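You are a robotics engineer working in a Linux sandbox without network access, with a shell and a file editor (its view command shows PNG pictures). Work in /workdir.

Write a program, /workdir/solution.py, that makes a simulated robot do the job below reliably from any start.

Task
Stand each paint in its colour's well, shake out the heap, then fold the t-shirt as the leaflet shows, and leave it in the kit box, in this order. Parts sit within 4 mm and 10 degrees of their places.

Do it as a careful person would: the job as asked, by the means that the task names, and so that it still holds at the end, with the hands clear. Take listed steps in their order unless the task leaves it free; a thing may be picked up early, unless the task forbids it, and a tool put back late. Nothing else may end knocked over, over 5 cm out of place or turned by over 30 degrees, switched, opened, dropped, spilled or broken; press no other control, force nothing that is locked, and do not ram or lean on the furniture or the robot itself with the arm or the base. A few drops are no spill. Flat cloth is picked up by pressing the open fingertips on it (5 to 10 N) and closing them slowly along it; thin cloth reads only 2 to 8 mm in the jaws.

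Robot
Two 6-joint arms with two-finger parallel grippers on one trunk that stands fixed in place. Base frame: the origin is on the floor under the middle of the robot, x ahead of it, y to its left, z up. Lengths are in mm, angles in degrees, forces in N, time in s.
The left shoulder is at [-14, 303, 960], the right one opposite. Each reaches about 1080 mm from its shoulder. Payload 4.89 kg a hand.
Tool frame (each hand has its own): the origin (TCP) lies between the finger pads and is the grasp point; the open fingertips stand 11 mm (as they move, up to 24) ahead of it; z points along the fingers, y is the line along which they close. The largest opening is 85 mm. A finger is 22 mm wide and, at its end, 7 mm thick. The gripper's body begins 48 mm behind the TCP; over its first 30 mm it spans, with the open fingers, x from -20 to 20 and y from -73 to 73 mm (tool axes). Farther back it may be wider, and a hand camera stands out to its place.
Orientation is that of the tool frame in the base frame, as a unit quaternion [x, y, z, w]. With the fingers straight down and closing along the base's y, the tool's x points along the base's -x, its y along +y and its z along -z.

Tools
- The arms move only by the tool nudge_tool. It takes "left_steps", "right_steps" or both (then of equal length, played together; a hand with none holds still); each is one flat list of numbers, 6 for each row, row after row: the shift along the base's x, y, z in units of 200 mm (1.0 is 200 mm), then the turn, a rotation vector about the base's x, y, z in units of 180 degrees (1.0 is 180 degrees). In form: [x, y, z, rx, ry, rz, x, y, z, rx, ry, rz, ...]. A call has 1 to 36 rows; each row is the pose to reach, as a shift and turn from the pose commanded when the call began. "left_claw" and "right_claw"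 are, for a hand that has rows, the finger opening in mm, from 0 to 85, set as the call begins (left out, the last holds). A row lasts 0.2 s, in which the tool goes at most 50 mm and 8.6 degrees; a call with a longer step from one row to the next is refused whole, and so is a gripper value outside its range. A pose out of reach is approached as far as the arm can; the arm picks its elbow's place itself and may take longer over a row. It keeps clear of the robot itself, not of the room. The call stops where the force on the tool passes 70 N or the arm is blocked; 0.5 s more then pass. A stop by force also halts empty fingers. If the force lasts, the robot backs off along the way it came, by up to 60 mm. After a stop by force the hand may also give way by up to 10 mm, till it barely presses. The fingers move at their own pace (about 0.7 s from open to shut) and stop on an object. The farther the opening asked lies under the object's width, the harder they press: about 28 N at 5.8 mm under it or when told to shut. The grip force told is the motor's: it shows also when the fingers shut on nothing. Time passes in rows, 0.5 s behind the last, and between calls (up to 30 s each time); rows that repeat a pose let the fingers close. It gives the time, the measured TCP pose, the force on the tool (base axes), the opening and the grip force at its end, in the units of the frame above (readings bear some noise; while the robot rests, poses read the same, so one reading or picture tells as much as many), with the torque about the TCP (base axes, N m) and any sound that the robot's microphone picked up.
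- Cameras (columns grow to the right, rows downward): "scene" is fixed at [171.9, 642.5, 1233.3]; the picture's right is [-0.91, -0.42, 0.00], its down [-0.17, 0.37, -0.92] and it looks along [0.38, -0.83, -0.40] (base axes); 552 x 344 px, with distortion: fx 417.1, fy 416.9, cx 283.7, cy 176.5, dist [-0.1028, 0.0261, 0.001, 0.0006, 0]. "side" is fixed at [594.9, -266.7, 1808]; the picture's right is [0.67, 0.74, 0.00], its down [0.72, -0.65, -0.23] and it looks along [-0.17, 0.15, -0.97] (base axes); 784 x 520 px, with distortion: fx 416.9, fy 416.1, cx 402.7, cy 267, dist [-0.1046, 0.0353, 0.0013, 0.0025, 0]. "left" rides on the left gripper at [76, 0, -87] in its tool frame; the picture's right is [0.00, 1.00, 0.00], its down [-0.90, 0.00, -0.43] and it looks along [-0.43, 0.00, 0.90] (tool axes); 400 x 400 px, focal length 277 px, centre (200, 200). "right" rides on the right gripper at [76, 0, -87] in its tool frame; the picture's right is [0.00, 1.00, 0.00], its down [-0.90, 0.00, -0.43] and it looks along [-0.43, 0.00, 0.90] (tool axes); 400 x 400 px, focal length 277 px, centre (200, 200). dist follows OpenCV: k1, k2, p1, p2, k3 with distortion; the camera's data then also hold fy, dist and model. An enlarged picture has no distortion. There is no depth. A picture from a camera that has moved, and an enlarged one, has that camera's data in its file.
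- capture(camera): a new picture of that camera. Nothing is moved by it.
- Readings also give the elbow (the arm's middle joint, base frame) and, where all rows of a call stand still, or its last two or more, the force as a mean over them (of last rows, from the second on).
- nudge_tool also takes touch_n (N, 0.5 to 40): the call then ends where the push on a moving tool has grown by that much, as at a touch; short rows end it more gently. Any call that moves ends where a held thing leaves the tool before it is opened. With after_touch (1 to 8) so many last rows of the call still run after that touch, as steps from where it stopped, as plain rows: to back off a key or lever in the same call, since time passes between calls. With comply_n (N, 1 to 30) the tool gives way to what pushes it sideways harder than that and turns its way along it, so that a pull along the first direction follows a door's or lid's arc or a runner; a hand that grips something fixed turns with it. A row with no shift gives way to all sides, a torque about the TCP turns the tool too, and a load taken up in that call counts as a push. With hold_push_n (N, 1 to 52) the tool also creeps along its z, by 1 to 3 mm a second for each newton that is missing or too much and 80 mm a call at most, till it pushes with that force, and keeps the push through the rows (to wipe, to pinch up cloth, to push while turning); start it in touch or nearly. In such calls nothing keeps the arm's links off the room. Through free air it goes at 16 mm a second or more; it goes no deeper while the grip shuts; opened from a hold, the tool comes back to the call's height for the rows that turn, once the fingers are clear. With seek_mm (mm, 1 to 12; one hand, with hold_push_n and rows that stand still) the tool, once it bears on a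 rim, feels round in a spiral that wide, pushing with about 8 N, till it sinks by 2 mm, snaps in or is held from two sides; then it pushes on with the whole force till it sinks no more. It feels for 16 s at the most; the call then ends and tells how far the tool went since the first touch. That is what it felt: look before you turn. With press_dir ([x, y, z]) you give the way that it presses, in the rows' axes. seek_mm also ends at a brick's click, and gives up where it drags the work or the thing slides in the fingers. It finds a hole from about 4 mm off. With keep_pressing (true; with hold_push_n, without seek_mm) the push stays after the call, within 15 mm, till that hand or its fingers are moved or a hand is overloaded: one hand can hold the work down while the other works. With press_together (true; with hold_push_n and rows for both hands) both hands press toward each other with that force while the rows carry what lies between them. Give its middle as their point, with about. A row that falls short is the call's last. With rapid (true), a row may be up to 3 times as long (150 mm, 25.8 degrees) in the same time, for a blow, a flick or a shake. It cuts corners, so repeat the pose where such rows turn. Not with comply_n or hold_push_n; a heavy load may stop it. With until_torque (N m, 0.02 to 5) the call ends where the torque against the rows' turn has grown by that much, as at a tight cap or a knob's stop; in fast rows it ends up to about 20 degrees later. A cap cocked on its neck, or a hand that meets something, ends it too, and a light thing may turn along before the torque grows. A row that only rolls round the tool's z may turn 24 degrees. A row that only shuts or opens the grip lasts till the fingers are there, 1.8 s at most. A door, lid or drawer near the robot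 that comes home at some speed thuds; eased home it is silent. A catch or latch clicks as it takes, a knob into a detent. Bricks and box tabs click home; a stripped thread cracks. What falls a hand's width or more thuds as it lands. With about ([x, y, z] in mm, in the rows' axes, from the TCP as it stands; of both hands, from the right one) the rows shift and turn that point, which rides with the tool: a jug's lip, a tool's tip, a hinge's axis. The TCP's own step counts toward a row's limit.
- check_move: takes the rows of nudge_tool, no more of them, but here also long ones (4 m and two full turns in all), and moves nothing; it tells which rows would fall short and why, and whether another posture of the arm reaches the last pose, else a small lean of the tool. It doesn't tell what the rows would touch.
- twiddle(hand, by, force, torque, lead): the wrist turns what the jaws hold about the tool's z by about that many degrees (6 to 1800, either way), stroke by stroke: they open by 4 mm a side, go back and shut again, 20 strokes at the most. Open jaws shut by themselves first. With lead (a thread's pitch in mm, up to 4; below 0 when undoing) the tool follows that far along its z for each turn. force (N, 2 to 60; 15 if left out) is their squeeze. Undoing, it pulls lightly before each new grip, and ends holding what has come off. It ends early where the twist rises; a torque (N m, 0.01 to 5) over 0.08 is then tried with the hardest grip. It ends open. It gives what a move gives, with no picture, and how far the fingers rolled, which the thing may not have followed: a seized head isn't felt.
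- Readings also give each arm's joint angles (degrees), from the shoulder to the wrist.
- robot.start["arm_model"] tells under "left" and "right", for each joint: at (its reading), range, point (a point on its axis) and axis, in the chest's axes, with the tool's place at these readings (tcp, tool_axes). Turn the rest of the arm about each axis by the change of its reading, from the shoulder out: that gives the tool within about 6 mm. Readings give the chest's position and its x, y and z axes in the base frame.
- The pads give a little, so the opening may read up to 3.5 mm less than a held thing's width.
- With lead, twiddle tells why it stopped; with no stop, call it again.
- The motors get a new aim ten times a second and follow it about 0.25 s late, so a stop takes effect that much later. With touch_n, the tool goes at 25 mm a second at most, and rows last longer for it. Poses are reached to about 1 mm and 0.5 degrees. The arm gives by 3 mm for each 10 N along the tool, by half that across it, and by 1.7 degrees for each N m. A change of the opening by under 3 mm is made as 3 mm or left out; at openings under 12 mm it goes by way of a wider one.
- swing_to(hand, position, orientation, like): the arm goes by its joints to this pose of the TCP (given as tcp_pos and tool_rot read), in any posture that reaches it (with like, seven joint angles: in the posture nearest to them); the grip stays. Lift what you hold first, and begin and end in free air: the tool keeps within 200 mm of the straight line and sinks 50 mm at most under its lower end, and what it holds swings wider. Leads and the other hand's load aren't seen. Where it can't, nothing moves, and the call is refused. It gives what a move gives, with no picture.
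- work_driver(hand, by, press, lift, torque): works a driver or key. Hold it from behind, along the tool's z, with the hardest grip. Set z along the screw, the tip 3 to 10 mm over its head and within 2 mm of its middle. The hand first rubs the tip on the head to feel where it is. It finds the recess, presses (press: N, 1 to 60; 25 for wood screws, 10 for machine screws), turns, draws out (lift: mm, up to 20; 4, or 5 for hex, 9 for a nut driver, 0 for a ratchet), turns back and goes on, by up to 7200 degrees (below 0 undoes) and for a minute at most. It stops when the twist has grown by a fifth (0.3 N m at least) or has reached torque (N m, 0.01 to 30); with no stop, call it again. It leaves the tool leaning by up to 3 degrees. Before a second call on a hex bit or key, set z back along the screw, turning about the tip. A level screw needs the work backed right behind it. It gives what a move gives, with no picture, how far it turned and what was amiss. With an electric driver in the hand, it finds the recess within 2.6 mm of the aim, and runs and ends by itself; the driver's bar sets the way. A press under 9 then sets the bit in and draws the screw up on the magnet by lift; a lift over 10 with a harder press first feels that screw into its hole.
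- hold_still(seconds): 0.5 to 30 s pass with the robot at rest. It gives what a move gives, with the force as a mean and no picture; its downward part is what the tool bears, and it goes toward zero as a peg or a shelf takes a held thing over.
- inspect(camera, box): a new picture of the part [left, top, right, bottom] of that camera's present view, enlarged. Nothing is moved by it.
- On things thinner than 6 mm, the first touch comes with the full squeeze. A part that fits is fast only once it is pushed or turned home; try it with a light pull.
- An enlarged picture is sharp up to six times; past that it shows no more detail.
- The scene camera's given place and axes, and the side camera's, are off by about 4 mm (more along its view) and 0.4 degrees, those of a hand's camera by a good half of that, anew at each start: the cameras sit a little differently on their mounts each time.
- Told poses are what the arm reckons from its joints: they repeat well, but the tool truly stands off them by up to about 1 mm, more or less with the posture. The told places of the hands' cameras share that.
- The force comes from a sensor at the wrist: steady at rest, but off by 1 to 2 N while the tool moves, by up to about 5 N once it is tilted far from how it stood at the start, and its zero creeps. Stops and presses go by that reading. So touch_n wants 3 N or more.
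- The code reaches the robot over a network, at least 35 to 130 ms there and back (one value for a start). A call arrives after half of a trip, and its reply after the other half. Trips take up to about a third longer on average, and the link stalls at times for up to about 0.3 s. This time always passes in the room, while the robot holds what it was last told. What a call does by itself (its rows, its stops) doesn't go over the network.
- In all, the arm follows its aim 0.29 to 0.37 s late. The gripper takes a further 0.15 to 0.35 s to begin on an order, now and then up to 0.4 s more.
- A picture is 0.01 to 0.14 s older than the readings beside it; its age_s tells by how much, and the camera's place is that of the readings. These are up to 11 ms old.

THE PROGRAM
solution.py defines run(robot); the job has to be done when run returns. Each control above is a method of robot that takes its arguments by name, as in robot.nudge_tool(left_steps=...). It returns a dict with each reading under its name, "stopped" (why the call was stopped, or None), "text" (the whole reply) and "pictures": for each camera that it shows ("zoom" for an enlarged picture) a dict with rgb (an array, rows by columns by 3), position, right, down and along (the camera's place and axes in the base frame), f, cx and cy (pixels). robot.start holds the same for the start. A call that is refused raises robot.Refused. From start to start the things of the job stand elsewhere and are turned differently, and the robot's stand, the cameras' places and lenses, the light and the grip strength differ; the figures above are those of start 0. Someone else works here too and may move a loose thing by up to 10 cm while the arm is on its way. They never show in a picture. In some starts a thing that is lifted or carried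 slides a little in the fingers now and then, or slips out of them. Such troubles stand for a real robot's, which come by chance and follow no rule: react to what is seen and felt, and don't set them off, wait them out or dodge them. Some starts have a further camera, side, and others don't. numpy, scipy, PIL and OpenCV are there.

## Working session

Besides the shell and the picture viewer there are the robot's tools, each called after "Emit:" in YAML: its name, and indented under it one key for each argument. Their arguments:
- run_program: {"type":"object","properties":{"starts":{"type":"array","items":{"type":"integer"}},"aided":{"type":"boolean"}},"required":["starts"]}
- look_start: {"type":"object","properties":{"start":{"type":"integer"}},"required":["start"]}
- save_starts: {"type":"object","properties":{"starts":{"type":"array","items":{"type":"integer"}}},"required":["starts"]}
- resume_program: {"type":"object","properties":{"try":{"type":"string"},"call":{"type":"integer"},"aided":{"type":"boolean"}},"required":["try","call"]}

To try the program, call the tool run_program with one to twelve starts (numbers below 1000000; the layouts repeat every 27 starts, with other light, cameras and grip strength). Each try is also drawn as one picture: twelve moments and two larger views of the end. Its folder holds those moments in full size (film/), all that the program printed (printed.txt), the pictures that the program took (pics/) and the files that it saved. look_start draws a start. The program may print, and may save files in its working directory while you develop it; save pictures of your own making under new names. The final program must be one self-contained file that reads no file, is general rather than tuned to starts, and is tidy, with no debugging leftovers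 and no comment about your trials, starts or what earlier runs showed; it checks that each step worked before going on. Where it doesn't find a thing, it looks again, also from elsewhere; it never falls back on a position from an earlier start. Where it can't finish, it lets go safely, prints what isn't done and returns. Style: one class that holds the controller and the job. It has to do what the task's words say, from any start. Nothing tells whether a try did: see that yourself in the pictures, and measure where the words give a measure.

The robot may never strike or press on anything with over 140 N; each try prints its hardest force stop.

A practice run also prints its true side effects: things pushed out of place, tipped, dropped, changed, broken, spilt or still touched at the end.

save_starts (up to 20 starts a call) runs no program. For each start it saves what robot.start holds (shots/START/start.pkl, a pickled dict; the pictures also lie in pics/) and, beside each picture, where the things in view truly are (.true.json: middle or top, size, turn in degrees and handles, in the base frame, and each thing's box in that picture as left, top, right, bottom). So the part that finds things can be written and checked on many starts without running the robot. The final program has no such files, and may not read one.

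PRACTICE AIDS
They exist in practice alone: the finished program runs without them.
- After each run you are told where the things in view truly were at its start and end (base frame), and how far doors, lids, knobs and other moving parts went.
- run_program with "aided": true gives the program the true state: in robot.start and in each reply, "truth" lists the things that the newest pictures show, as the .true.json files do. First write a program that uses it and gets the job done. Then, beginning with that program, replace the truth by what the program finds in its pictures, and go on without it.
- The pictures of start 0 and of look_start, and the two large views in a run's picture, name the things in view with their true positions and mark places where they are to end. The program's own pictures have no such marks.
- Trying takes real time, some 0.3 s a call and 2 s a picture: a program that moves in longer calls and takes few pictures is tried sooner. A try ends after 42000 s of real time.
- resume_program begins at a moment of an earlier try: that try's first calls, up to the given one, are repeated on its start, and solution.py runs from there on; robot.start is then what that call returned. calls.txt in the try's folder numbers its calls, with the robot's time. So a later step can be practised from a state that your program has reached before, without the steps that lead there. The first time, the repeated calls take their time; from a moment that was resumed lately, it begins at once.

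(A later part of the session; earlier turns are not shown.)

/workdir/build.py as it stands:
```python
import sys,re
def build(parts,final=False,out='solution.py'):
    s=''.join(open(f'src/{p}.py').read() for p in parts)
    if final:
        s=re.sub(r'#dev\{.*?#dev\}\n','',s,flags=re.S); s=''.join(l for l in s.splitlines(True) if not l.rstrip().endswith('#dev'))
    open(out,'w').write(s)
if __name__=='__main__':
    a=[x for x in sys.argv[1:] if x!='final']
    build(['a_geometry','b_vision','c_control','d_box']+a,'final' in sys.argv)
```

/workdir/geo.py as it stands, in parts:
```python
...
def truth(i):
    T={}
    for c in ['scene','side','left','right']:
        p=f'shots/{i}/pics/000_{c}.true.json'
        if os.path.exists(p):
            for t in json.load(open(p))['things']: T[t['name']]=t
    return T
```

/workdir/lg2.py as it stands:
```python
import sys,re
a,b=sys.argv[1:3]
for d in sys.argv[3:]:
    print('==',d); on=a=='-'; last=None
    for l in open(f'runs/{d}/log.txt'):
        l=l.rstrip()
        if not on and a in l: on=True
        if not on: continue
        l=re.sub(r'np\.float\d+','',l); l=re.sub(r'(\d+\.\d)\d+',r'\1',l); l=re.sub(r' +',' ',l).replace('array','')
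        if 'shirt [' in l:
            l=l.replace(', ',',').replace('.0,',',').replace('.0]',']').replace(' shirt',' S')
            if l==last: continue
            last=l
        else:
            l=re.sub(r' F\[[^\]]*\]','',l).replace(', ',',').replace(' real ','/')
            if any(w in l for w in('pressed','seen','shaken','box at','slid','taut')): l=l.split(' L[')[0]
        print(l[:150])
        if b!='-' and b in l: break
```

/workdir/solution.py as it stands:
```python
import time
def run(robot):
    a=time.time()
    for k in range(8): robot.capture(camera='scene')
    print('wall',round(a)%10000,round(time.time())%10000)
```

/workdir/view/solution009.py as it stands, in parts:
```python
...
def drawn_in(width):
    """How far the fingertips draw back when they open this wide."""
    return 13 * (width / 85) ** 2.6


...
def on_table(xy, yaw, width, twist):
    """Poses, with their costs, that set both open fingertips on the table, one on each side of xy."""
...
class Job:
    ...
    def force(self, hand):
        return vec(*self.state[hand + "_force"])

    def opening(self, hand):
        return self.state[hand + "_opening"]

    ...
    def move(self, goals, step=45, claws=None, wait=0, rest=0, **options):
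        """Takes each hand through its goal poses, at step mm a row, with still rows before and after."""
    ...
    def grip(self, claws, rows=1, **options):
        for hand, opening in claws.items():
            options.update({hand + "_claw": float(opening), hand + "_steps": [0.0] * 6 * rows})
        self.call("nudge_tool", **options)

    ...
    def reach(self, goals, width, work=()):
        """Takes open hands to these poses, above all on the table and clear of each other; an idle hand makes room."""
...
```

```bash
cd /workdir && cat > openings.py <<'EOF'
import glob,sys,re
b=sys.argv[1]
for d in sorted(glob.glob(f'runs/{b}_*')):
    out=[];pt=None
    for l in open(d+'/log.txt'):
        m=re.match(r'\[(\S+)s real \d+\] (pressed \[.*?\]|pinched)',l)
        if not m: continue
        t=float(m[1])
        if m[2]!='pinched': pt=t;pr=re.findall(r'[-\d.]+',m[2]); continue
        o=[x for x in re.findall(r' o(\S+)',l) if float(x)<20]
        out.append('/'.join(f'{float(p):.0f}' for p in pr)+'>'+'/'.join(o)+f'({t-pt:.1f})')
    print(d[-2:],*out)
EOF
python openings.py 009
```

```text
54
56 7>2.9(2.7) 7/9>4.7/4.3(3.5) 8/7>2.5/2.5(2.9) 8/5>2.9/4.0(4.3) 8/6>3.6/6.8(3.5) 7/6>3.6/4.3(2.7) 6/8>6.1/6.8(2.7)
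57 5>3.8(2.5) 7/6>4.5/4.9(6.9) 6/6>2.4/1.8(2.6) 8/6>4.5/2.8(4.1) 7/6>2.4/3.5(3.7) 6/5>3.5/3.1(2.7) 8/9>4.9/3.5(3.4)
60 6>6.0(6.9) 6/7>3.6/4.4(3.7) 8/6>3.1/3.9(3.7) 7/8>2.9/2.3(2.7) 6/5>2.9/2.9(2.7) 5/7>3.6/3.9(6.9) 8/6>2.9/6.5(6.9) 8/6>3.1/3.9(2.7) 9/9>6.8/8.1(2.7)
61 7>4.7(3.7) 8/5>3.1/3.1(1.2) 6/8>3.1/2.7(7.5) 8/6>3.5/2.3(3.9) 10/7>3.5/3.9(4.0) 8/6>2.3/3.5(3.5) 9/6>3.9/2.3(2.7) 8/7>2.7/2.7(3.3)
62 5>3.2(2.8) 5/8>4.8/3.6(2.8) 6/6>2.4/2.0(2.8) 6/6>4.0/2.4(3.8) 8/7>2.4/2.8(7.0) 6/5>3.6/4.0(2.8) 7/10>8.0/6.0(3.5)
64 7>3.7(3.7) 6/7>4.1/3.3(1.3) 8/8>3.7/3.3(6.9) 6/9>3.3/2.2(2.7) 6/7>3.3/3.3(3.4) 7/7>4.1/2.2(3.5) 8/6>4.1/3.3(2.9) 9/5>3.7/4.1(3.9)
66 6>4.3(3.5) 8/8>4.1/3.5(3.5) 6/7>3.2/1.7(3.6) 8/5>4.1/2.3(3.7) 7/6>3.5/3.2(2.7) 8/5>3.5/4.9(6.9) 5/6>4.3/4.1(6.9) 4/10>2.3/4.3(2.3) 6/6>3.2/2.9(2.7)
68 7>4.0(3.5) 8/7>4.8/3.2(6.9) 8/7>2.4/2.4(2.7) 10/6>4.4/3.2(3.7) 8/7>3.6/2.0(3.7) 7/6>4.0/3.6(3.5) 6/7>2.8/4.0(3.7)
72 5>3.2(2.8) 8/5>6.5/4.5(6.8) 8/8>2.5/2.8(2.8) 8/7>4.5/4.0(6.8) 6/5>2.5/5.2(7.5) 7/7>3.5/3.2(7.5) 7/7>6.5/7.5(2.6)
73
77 6>4.1(6.9) 8/8>3.1/3.1(3.1) 6/7>3.7/6.1(6.9) 7/5>2.4/2.0(2.7) 8/6>4.1/3.1(3.4) 6/7>2.4/2.4(2.8) 6/7>4.1/4.1(2.7) 10/6>7.5/6.8(3.3)
```

```bash
cd /workdir && grep -h -B2 -A1 "at 121 N" runs/007*/log.txt | cut -c1-250; grep -h -B1 -A14 "pinch" runs/004_start1/printed.txt | cut -c1-260 | head -30; grep -h -B1 "slow pinch" runs/006*/printed.txt runs/006*/log.txt 2>/dev/null | cut -c1-200 | head -24
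```

```text
  SHORT left [ 3. -0.  7. -0. -1.  0.]
[152.9s real 2851] pressed 22.5 L[416, 288, 771, 61, -1, 0] o30.4 F[2.2, -0.1, 22.6] R[559, -521, 1100, 0, 0, 0] o31.7 F[-0.2, 0.2, 0.3]
  stopped: stopped in row 1 (left hand): the force on the tool passed its limit at 121 N (the reading
[154.2s real 2861] pinched L[415, 287, 769, 61, -1, 0] o0.0 F[0.1, -0.1, 0.3] R[559, -520, 1100, 0, 0, 0] o31.7 F[-0.3, 0.2, 0.5]
stopped in row 10 (right hand): the force on the tool changed by as much as was asked; the commanded pose now lies on the row's line, as far along as the tool got
[14.0s real 289] pinch L[449.8, 600.2, 1100.2] o85.1 F[-0.3, -0.3, 0.0] R[870.6, -310.3, 768.1] o4.5 F[-0.5, 1.5, 7.2]
t: 14.0
left_tcp_pos: [449.8, 600.2, 1100.2]
left_tool_rot: [0.0, 1.0, 0.0, -0.001]
left_force: [-0.3, -0.3, 0.0]
left_mean force: [-0.29, -0.2, -0.26]
left_wrist_torque: [0.04, -0.05, 0.0]
left_opening: 85.1
left_grip_force: 0.1
left_joint angles: [-42.9, -11.1, 0.0, 106.2, 95.0, 90.1, -43.0]
left_elbow: [5.0, 359.0, 1377.2]
right_tcp_pos: [870.6, -310.3, 768.1]
right_tool_rot: [0.003, 1.0, 0.002, -0.001]
right_force: [-0.5, 1.5, 7.2]
right_mean force: [-0.49, 1.35, 7.11]
[29.5s real 703] touch L[486, 179, 1051, -90, 0, -4] o30.0 F[0.0, 0.3, -0.4] R[477, 104, 1233, 37, 0, 0] o2.3 F[0.4, 0.1, -0.2]
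[31.2s real 729] slow pinch L[486, 179, 1046, -90, 0, -4] o0.0 F[-0.2, 0.2, 0.1] R[477, 104, 1233, 37, 0, 0] o2.3 F[0.6, 0.1, 0.1]
--
[8.0s real 124] touch L[536, 580, 1359, 0, -12, 0] o85.1 F[0.3, -0.4, 0.5] R[861, -316, 766, -69, 0, 0] o30.1 F[-0.1, 0.4, 1.4]
[10.1s real 244] slow pinch L[536, 580, 1359, 0, -12, 0] o85.1 F[0.0, -0.8, 0.5] R[862, -316, 766, -69, 0, 0] o2.4 F[-1.4, -0.3, 7.8]
--
[28.8s real 649] touch L[539, 406, 1043, -85, 0, -3] o30.4 F[-0.5, 6.4, 4.6] R[530, 351, 1230, 111, 16, 27] o2.4 F[1.1, -7.0, -5.2]
[30.4s real 674] slow pinch L[539, 406, 1043, -85, 0, -2] o0.0 F[-1.2, 6.2, 6.0] R[530, 350, 1230, 111, 16, 27] o2.4 F[1.9, -6.3, -6.5]
--
[30.6s real 630] touch L[492, 267, 1016, -69, 0, -2] o30.0 F[0.2, 0.0, 0.0] R[481, 206, 1233, 124, 2, 3] o2.4 F[-0.3, -0.1, 0.0]
[32.1s real 648] slow pinch L[492, 267, 1013, -69, 0, -2] o0.0 F[-0.2, -0.3, 0.1] R[481, 206, 1233, 124, 2, 3] o2.4 F[-0.1, -0.1, 0.0]
--
[6.7s real 136] touch L[536, 580, 1359, 0, -12, 0] o85.2 F[0.0, -0.1, -0.3] R[870, -159, 766, -47, 0, 0] o30.4 F[-0.6, -0.6, 1.9]
[8.8s real 247] slow pinch L[536, 580, 1359, 0, -12, 0] o85.2 F[-0.4, -0.3, -0.1] R[870, -158, 765, -47, 0, 0] o2.4 F[0.7, 0.5, 7.3]
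--
[23.7s real 640] touch L[491, 340, 983, -88, 0, -2] o30.4 F[-0.1, 0.1, 0.1] R[491, 287, 1233, -47, 10, 16] o2.4 F[1.0, -0.4, -2.2]
[25.4s real 670] slow pinch L[491, 340, 979, -88, 0, -2] o0.0 F[0.3, 0.6, 0.6] R[491, 287, 1233, -47, 10, 16] o2.4 F[0.7, -0.3, -2.0]
--
[7.0s real 133] touch L[536, 580, 1359, 0, -12, 0] o85.1 F[-0.2, 0.0, -0.6] R[931, -223, 766, 30, 0, 0] o30.0 F[-0.5, -0.6, 0.9]
[12.9s real 391] slow pinch L[536, 580, 1359, 0, -12, 0] o85.1 F[-0.3, -0.3, -0.2] R[931, -223, 766, 30, 0, 0] o3.0 F[-0.2, 0.4, 6.5]
--
[29.7s real 723] touch L[534, 489, 985, -51, 0, -3] o30.0 F[-0.3, 0.8, 0.5] R[536, 430, 1234, -45, 22, 41] o2.7 F[-1.9, -1.3, 1.1]
[31.4s real 754] slow pinch L[534, 489, 982, -51, 0, -3] o0.0 F[0.0, 0.5, 0.4] R[536, 430, 1234, -45, 22, 41] o2.7 F[-2.0, -1.4, 1.2]
--
```

```bash
cd /workdir && for d in runs/008_* runs/009_*; do m=$(grep -a "MISS\|SEEK" $d/log.txt | sed 's/ L\[.*//; s/ real [0-9]*//; s/SEEK.*/SEEK/; s/MISS the //; s/ paint//' | head -5 | tr '\n' ';'); [ -n "$m" ] && echo "${d:5} $m"; done | cut -c1-330; python lg2.py - - 009_start54 | head -14; cat fake3.py | head -60
```

```text
008_start27 [39.9s] SEEK;[47.0s] green or its well is not where it was;[53.3s] green or its well is not where it was;[60.3s] green or its well is not where it was;[66.5s] green or its well is not where it was;
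008_start29 [16.8s] purple or its well is not where it was;[23.9s] purple or its well is not where it was;[31.1s] purple or its well is not where it was;[37.5s] purple or its well is not where it was;[44.7s] purple or its well is not where it was;
008_start30 [47.2s] SEEK;[70.4s] SEEK;
008_start34 [46.3s] SEEK;[118.2s] blue slipped out of the fingers;
008_start35 [15.6s] purple or its well is not where it was;[22.1s] purple or its well is not where it was;[28.8s] purple or its well is not where it was;
008_start38 [15.3s] purple or its well is not where it was;[22.0s] purple or its well is not where it was;[28.6s] purple or its well is not where it was;[35.1s] purple or its well is not where it was;[41.8s] purple or its well is not where it was;
008_start44 [36.3s] SEEK;[59.1s] SEEK;[106.0s] blue or its well is not where it was;[113.0s] blue or its well is not where it was;[119.8s] blue or its well is not where it was;
008_start46 [15.5s] purple or its well is not where it was;[101.7s] SEEK;[133.9s] SEEK;
008_start47 [37.9s] green or its well is not where it was;[45.1s] green or its well is not where it was;[51.6s] green or its well is not where it was;[58.4s] green or its well is not where it was;[65.6s] green or its well is not where it was;
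008_start50 [103.0s] blue slipped out of the fingers;
009_start54 [62.8s] MISS an arm did not get where it was sent;[69.0s] MISS an arm did not get where it was sent;[75.2s] MISS an arm did not get where it was sent;[81.3s] MISS an arm did not get where it was sent;[87.7s] MISS an arm did not get where it was sent;
009_start56 [27.3s] purple slipped out of the fingers;
009_start66 [443.3s] MISS an arm did not get where it was sent;
009_start72 [128.0s] SEEK;
009_start73 [27.6s] purple slipped out of the fingers;[40.3s] purple is not between the fingers;[53.4s] purple is not between the fingers;[67.4s] purple is not between the fingers;[80.6s] purple is not between the fingers;
009_start77 [149.5s] SEEK;
== 009_start54
variant 0 {'shake': (-60,0,25),'start': -55,'start2': -100,'speed': 38,'yaw': 0,'inset': (20,13),'over': 0,'arch': 0.3,'arch2': 0.3,'open': 28,'short'
[2.6s/7] survey [ 423.9 -194.5 64.2] spot [210. -30. 0.] hub [420. 0.] park [420. 420. -90.] L[433,420,1363,0,-8,0] o85.1 R[433,-60,1363,0,-8,0] o85.1
[10.1s/20] box [ 419.2 -196.6 64.2] loose {'red': [62.0,-14.0],'orange': [-68.0,-86.0],'green': [-1.0,-12.0],'blue': [64.0,-88.0],'purple': [-65.0,-8.
[17.8s/35] bias [1.3 0.3] L[341,-309,891,-139,0,0] o44.4 R[560,-380,1120,4,0,0] o85.1
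[27.4s/58] gripped purple [ 397.9 -256. ] [399.0,-255.0,767.0] L[398,-256,798,-116,0,0] o29.9 R[580,-481,1120,-7,0,0] o85.1
[32.4s/72] above [319.5 -79. ] [ 3.1e+02 -7.8e+01 8.1e+02 -1.1e+02 -1.0e-01 -2.0e-01] L[320,-79,819,-116,0,0] o29.9 R[580,-481,1120,-7,0,0] o85.1
[34.0s/76] down [ 3.1e+02 -7.9e+01 7.9e+02 -1.1e+02 1.0e-01 3.0e-01] L[320,-79,799,-116,0,0] o29.9 R[580,-481,1120,-7,0,0] o85.1
[38.7s/88] box [ 419.1 -196.5 64.2] loose {'red': [62.0,-14.0],'orange': [-69.0,-85.0],'green': [-2.0,-11.0],'blue': [64.0,-88.0],'black': [0.0,-91.0]
[49.8s/113] gripped green [ 429.3 -200. ] [430.0,-199.0,767.0] L[429,-200,799,-116,0,0] o29.9 R[250,-860,1120,-66,0,0] o85.1
[53.6s/124] above [ 284.2 -152.7] [ 2.8e+02 -1.5e+02 8.1e+02 -1.1e+02 0.0e+00 -5.0e-01] L[284,-153,819,-116,0,-1] o29.9 R[250,-860,1120,-66,0,0] o85.1
[55.1s/128] down [ 2.8e+02 -1.5e+02 7.9e+02 -1.1e+02 -0.0e+00 3.0e-01] L[284,-152,799,-116,0,0] o29.9 R[250,-860,1120,-66,0,0] o85.1
[59.3s/139] box [ 419. -196.2 64.3] loose {'red': [62.0,-14.0],'orange': [-69.0,-84.0],'blue': [63.0,-86.0],'black': [0.0,-91.0]} L[417,-258,1049,-116
 SHORT left [23. 5. 21. 0. 1. 1.]
# dry run of the whole job with a scripted cloth
from fake2 import *
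import traceback
class Fake3(Fake2):
    def __init__(s,i):
        super().__init__(i); t=s.T['yellow t-shirt']; c=K.vec(*t['centre'][:2]); tip=K.vec(*t['own_corners'][2][:2])
        hull=np.float32([*(c+95*K.heading(np.arange(0,360,20))),tip+20*K.unit(tip-c)]); s.cloth=cv2.convexHull(hull)[:,0]; s.stage=0; s.job=None; s.clothheld=False
    def nudge_tool(s,**kw):
        kw=dict(kw); closing=[h for h in S.SIDE if kw.get(h+'_claw')==0]; opening=[h for h in S.SIDE if kw.get(h+'_claw',0)>10]
        if closing: s.clothheld=True
        elif opening and s.clothheld: s.clothheld=False; s.next()
        if 'touch_n' in kw and 'left_steps' in kw and 'right_steps' in kw:
            for h in S.SIDE: n=len(kw[h+'_steps'])//6; kw[h+'_steps']=kw[h+'_steps'][:6*max(1,n//2)]
        bar=kw.get('left_claw')==40 and s.q('left')[2]<775 and abs(S.local(s.box,s.q('left')[:2])[1]-141.5)<8
        keep=s.held.get('left') if 'left_claw' not in kw else None
        if bar: q=s.q('left'); kw['left_claw']=55
        st=super().nudge_tool(**kw)
        if bar: s.held['left']=('box',S.local(q[[0,1,3]],s.box[:2]),s.box[2]-q[3])
        return st
    def next(s):
        sp=s.job.spot; P=lambda p: S.put(sp,np.array(p,float))
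        flat=S.SHIRT
        shapes=[[(50,-250),(130,-110),(260,30),(320,205),(200,140),(70,-60)],
                [(0,-265),(0,265),(90,220),(150,120),(335,130),(320,80),(200,-100),(80,-200)],
                [(5,-245),(5,245),(40,240),(60,160),(365,160),(365,-160),(60,-160),(40,-240)],
                flat, np.minimum(flat,(999,90)), np.clip(flat,(0,-90),(999,90)), np.clip(flat,(0,-90),(218,90)), None]
        sh=shapes[s.stage]; s.stage+=1; s.cloth=None if sh is None else P(sh)
if __name__=='__main__':
    for k in (map(int,sys.argv[1:]) if len(sys.argv)>1 else range(27)):
        f=Fake3(k); j=f.job=S.Job(f); j.zooms=False; t0=S.time.time()
        try: j.work()
        except Exception: print(k,traceback.format_exc()[-400:])
        log=open('log.txt').read()
        print(k,round(f.st['t']),'%.0fs'%(S.time.time()-t0),j.spot,j.hub,j.park[:2],'stage',f.stage,'miss',log.count('MISS'),'slides',log.count('slid to'),'leaf',int(f.margin),'plans',[l.split()[1] for l in log.splitlines() if l.startswith('  plan')],len(f.warn),'; '.join(' '.join(map(str,w))[:130] for w in f.warn[:2]))
```

```bash
cd /workdir && cat > src/x_table.py <<'EOF'
    def work(self):
        b = vec(*self.truth['kit box']['centre'][:2])
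        spots = {'left': vec(450, 480), 'right': vec(430, 220)}
        out = []
        for lean in (0, 20):
          for width in (30, 36, 44):
            for way in ('plain', 'hold', 'steps', 'light'):
                poses = {}
                for hand, xy in spots.items():
                    q, _ = on_table(xy, 0, width, 0); poses[hand] = q[abs(q[:, 4] - lean).argmin()]
                self.reach({h: q + 30 * RISE for h, q in poses.items()}, width)
                self.go({h: [q + 6 * RISE, q + 1 * RISE] for h, q in poses.items()}, step=20)
                t = self.state['t']; stops = []
                def do(w, rows, **o):
                    self.grip(dict.fromkeys(poses, w), rows, **o); s = self.state['stopped']
                    if s: stops.append(s.split('limit at ')[-1][:5])
                try:
                    do(width, 2, hold_push_n=3 if way == 'light' else 7, press_dir=[0, 0, -1])
                    f = [self.force(h)[2] for h in poses]; t1 = self.state['t']; z = [round(self.at(h)[2] - poses[h][2], 1) for h in poses]
                    if way in ('plain', 'light'): do(0, 1)
                    elif way == 'hold': do(0, 1, hold_push_n=7, press_dir=[0, 0, -1])
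                    else:
                        for e in np.arange(drawn_in(width) - 0.45, 0.1, -0.45): do(85 * (e / 13) ** (1 / 2.6), 1, hold_push_n=7, press_dir=[0, 0, -1])
                        do(0, 1, hold_push_n=7, press_dir=[0, 0, -1])
                    print(lean, width, way, 'F', f, 'z', z, 't %.1f %.1f' % (t1 - t, self.state['t'] - t1), 'end', [self.force(h)[2] for h in poses], [self.opening(h) for h in poses], stops)
                except self.robot.Refused as e:
                    print('REFUSED', str(e)[:200]); return
                self.move({h: self.at(h) + 30 * RISE for h in poses})


def run(robot):
    np.set_printoptions(legacy='1.25')
    Job(robot).work()
EOF
python build.py x_table
```

```text
(no output)
```

Emit:
run_program:
  starts: [0]
  aided: true

```text
start 0: the program ran to its end; ended at 198 s after 134 calls; force stops 3, the hardest at 84 N; side effects: none; picture: runs/012_start0/film.png
truly, at the start (base frame, mm): kit box middle [421.0, -195.0, 757.0], turned 64.0 degrees; red fabric paint middle [460.0, -141.0, 766.0], turned 64.0 degrees; orange fabric paint middle [468.0, -291.0, 766.0], turned 64.0 degrees; green fabric paint middle [430.0, -199.0, 766.0], turned 64.0 degrees; blue fabric paint middle [530.0, -172.0, 766.0], turned 64.0 degrees; purple fabric paint middle [399.0, -255.0, 766.0], turned 64.0 degrees; black fabric paint middle [503.0, -232.0, 766.0], turned 64.0 degrees; kit box inside top [443.0, -206.0, 745.0], turned 64.0 degrees; yellow t-shirt middle [874.0, -281.0, 772.0], its own corners (two of the hem, then the upper outer ends) [[794.0, -280.0, 741.0], [867.0, -277.0, 741.0], [917.0, -382.0, 741.0], [823.0, -200.0, 741.0]], the middle of its top edge [956.0, -308.0,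 745.0], 20% lying open; stamping kit leaflet middle [788.0, 123.0, 873.0], turned -87.0 degrees
truly, at the end (base frame, mm): kit box middle [421.0, -195.0, 757.0], turned 64.0 degrees; red fabric paint middle [460.0, -141.0, 766.0], turned 64.0 degrees; orange fabric paint middle [468.0, -291.0, 766.0], turned 64.0 degrees; green fabric paint middle [430.0, -199.0, 766.0], turned 64.0 degrees; blue fabric paint middle [530.0, -172.0, 766.0], turned 64.0 degrees; purple fabric paint middle [399.0, -255.0, 766.0], turned 64.0 degrees; black fabric paint middle [503.0, -232.0, 766.0], turned 64.0 degrees; kit box inside top [443.0, -206.0, 745.0], turned 64.0 degrees; yellow t-shirt middle [874.0, -281.0, 772.0], its own corners (two of the hem, then the upper outer ends) [[794.0, -280.0, 741.0], [867.0, -277.0, 741.0], [917.0, -382.0, 741.0], [823.0, -200.0, 741.0]], the middle of its top edge [956.0, -308.0, 745.0], 20% lying open; stamping kit leaflet middle [788.0, 123.0, 873.0], turned -87.0 degrees
0 30 plain F [10.5, 10.9] z [0.4, 0.3] t 1.1 1.9 end [4.6, 1.2] [0.0, 0.0] ['70 N ']
0 30 hold F [7.9, 9.1] z [0.6, 0.1] t 1.1 5.7 end [6.7, 7.3] [0.3, 0.0] []
0 30 steps F [8.8, 8.7] z [0.5, 0.2] t 1.2 7.2 end [6.8, 7.6] [0.0, 0.0] []
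0 30 light F [3.6, 4.2] z [0.4, 0.3] t 1.1 1.9 end [4.8, 5.3] [0.0, 0.0] []
0 36 plain F [8.6, 10.2] z [0.4, 0.1] t 1.1 1.9 end [15.2, 11.5] [1.7, 0.0] []
0 36 hold F [11.6, 10.7] z [-0.0, -0.1] t 1.1 1.5 end [1.2, 0.1] [0.0, 0.0] ['stopp']
0 36 steps F [10.8, 9.4] z [0.3, 0.1] t 1.1 6.1 end [6.8, 7.4] [0.0, 0.0] []
0 36 light F [2.9, 3.4] z [0.3, 0.3] t 1.1 1.7 end [7.3, 5.2] [0.0, 0.0] []
0 44 plain F [10.2, 10.7] z [0.3, -0.1] t 1.1 1.4 end [0.3, 3.2] [0.0, 7.6] ['84 N ']
0 44 hold F [8.5, 8.6] z [0.1, 0.1] t 1.1 1.5 end [3.9, 0.2] [0.0, 0.7] ['70 N ']
0 44 steps F [8.0, 9.0] z [0.2, 0.0] t 1.1 9.7 end [6.7, 5.7] [0.0, 0.0] ['stopp']
0 44 light F [2.9, 3.2] z [0.2, 0.1] t 1.1 1.9 end [9.3, 9.2] [0.0, 0.0] []
20 30 plain F [11.0, 5.6] z [0.5, 0.2] t 1.1 1.5 end [1.7, 1.9] [0.0, 0.0] ['stopp']
20 30 hold F [10.9, 4.1] z [0.4, 0.1] t 1.1 1.7 end [5.9, 6.8] [0.0, 0.0] []
20 30 steps F [11.1, 5.0] z [0.4, 0.1] t 1.1 3.4 end [5.8, 7.5] [0.0, 0.0] []
20 30 light F [4.9, 1.8] z [0.6, 0.3] t 1.1 2.0 end [8.3, 1.5] [0.0, 0.0] []
20 36 plain F [11.1, 5.6] z [0.2, -0.0] t 1.2 1.9 end [14.5, 7.8] [0.0, 0.0] []
20 36 hold F [11.2, 6.5] z [0.3, 0.1] t 1.1 1.7 end [8.2, 7.0] [0.0, 0.0] []
20 36 steps F [10.1, 4.7] z [0.1, 0.1] t 1.1 5.9 end [5.2, 8.0] [0.0, 0.0] []
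20 36 light F [5.9, 1.5] z [0.5, 0.5] t 1.1 1.9 end [7.6, 1.9] [0.0, 0.0] []
20 44 plain F [10.7, 4.7] z [0.1, 0.1] t 1.2 2.3 end [17.7, 9.1] [0.0, 0.0] []
20 44 hold F [10.1, 4.9] z [0.1, -0.1] t 1.1 2.1 end [5.6, 5.3] [0.0, 0.0] []
20 44 steps F [10.2, 5.4] z [0.2, 0.3] t 1.1 7.4 end [5.6, 6.3] [0.0, 0.0] ['stopp']
20 44 light F [3.5, 1.5] z [0.3, 0.1] t 1.2 2.1 end [11.1, 6.1] [0.0, 0.0] []
```

```bash
cd /workdir; for s in 57 60 62 66 72 77; do echo "$s $(python lg2.py 'side 1' 'packet' 009_start$s | grep -a 'side\|edge\|strip\|packet' | grep -v laid | tr '\n' ' ' | sed 's/\.0//g; s/  */ /g')"; done; python - <<'EOF'
import pickle,numpy as np,re,ast,glob
from solution import *
for s in (61,64):
    T=open(f'runs/009_start{s}/log.txt').read()
    import json
    t=[x for x in json.load(open(glob.glob(f'shots/{s%27}/pics/000_scene.true.json')[0]))['things'] if 'leaflet' in x['name']]
    print(s,t, re.search(r'spot \[.*?\]',T)[0])
    for l in T.splitlines():
        if ' pinched' in l or ' laid' in l:
            print('  ',l.split(']')[1][:8],*[m for m in re.findall(r'[LR]\[.*?\]',l) if float(m[2:].split(',')[0])>560 and float(m.split(',')[2])<900],end=';')
    print()
EOF
```

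```text
57  side 1 [[153,174],[409,146]] [[130,6],[409,34]] edge 85 87.1 side -1 [[107,-190],[410,-133]] [[107,10],[410,-47]] edge -82 -87.6 strip [327. -36. 1.] 428.6 packet [322. -36. 1.] ((208.9),(186)) ((426,-35),(198,212),90) 
60  side 1 [[131,193],[411,146]] [[130,-13],[411,34]] edge 90.7 89.6 side -1 [[137,-174],[410,-133]] [[130,-6],[410,-47]] edge -82.9 -87.9 strip [267. -35. 0.] 424 packet [259. -34. 0.] ((210),(184.9)) ((364.4,-31.8),(185.2,212.2),88.2) 
62  side 1 [[145,171],[409,146]] [[130,9],[409,34]] edge 82.4 95.9 side -1 [[60,-145],[406,-138]] [[80,-35],[406,-42]] edge -108.6 -100.4 strip [291. 97. -12.] 429.4 packet [284. 97. -12.] ((214),(203.7)) ((385.7,72.5),(208.1,223.7),76.9) 
66  side 1 [[159,172],[411,146]] [[130,8],[411,34]] edge 83.8 91 side -1 [[133,-176],[403,-135]] [[130,-4],[403,-45]] edge -82.6 -89.5 strip [206. -45. 2.] 426.1 packet [192. -48. 2.] ((215.2),(180.8)) ((299,-42),(180,218),90) 
72  side 1 [[146,170],[409,146]] [[130,10],[409,34]] edge 81.7 85.2 side -1 [[128,-168],[413,-129]] [[128,-12],[413,-51]] edge -81.8 -93.9 strip [259. 90. 0.] 425.6 packet [243. 97. 0.] ((206.4),(177.4)) ((342.6,97.1),(212.6,177.1),3.2) 
77  side 1 [[152,170],[411,142]] [[130,-0],[411,28]] edge 88 85 side -1 [[112,-193],[410,-131]] [[112,23],[410,-39]] edge -81.8 -86 strip [327. 57. -0.] 429.6 packet [313. 65. -0.] ((207.7),(173.8)) ((415.7,63.3),(212,176.3),2.5) 
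61 [{'name': 'stamping kit leaflet', 'centre': [754.0, 343.0, 873.0], 'size': [420.0, 193.0, 265.0], 'yaw': -105.0, 'tilt': 0, 'foot_top_z': [740.0, 1005.0], 'box': [44, 109, 271, 297]}] spot [230.  30. -15.]
    pinched R[916, -222, 769, 95, 0, 0];    laid L[;    pinched L[566, 68, 767, 35, 0, 0];    laid L[;    pinched;    laid L[;    pinched L[571, 105, 771, 78, 0, 0];    laid L[ L[666, 57, 774, 75, 0, 0] R[593, -211, 774, 75, 0, 0];    pinched L[679, 58, 770, 75, 0, 0];    laid L[ L[650, -49, 772, 75, 0, 0];    pinched L[596, -232, 771, -112, 0, 0];    laid L[ L[614, -184, 777, -113, 0, 0];    pinched L[655, -59, 773, -112, 0, 0] R[608, -172, 775, 68, 8, 18];    laid L[;    pinched;    laid L[;
64 [{'name': 'stamping kit leaflet', 'centre': [764.0, 310.0, 873.0], 'size': [420.0, 193.0, 265.0], 'yaw': -105.0, 'tilt': 0, 'foot_top_z': [740.0, 1005.0], 'box': [24, 101, 251, 291]}] spot [240.  10. -15.]
    pinched R[910, -152, 769, 100, 0, 0];    laid L[;    pinched L[564, 55, 767, 50, 0, 0];    laid L[;    pinched;    laid L[;    pinched L[565, 77, 770, -102, 0, 0];    laid L[ L[676, 37, 775, -105, 0, 0] R[604, -232, 774, 75, 0, 0];    pinched R[686, 38, 771, 74, 0, 0];    laid L[ R[659, -57, 772, 75, 0, 0];    pinched R[613, -235, 771, 73, 0, 0];    laid L[ R[623, -204, 777, 74, 0, 0];    pinched L[665, -74, 776, -106, -5, -19] R[631, -190, 772, 74, 0, 0];    laid L[;    pinched;    laid L[;
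```

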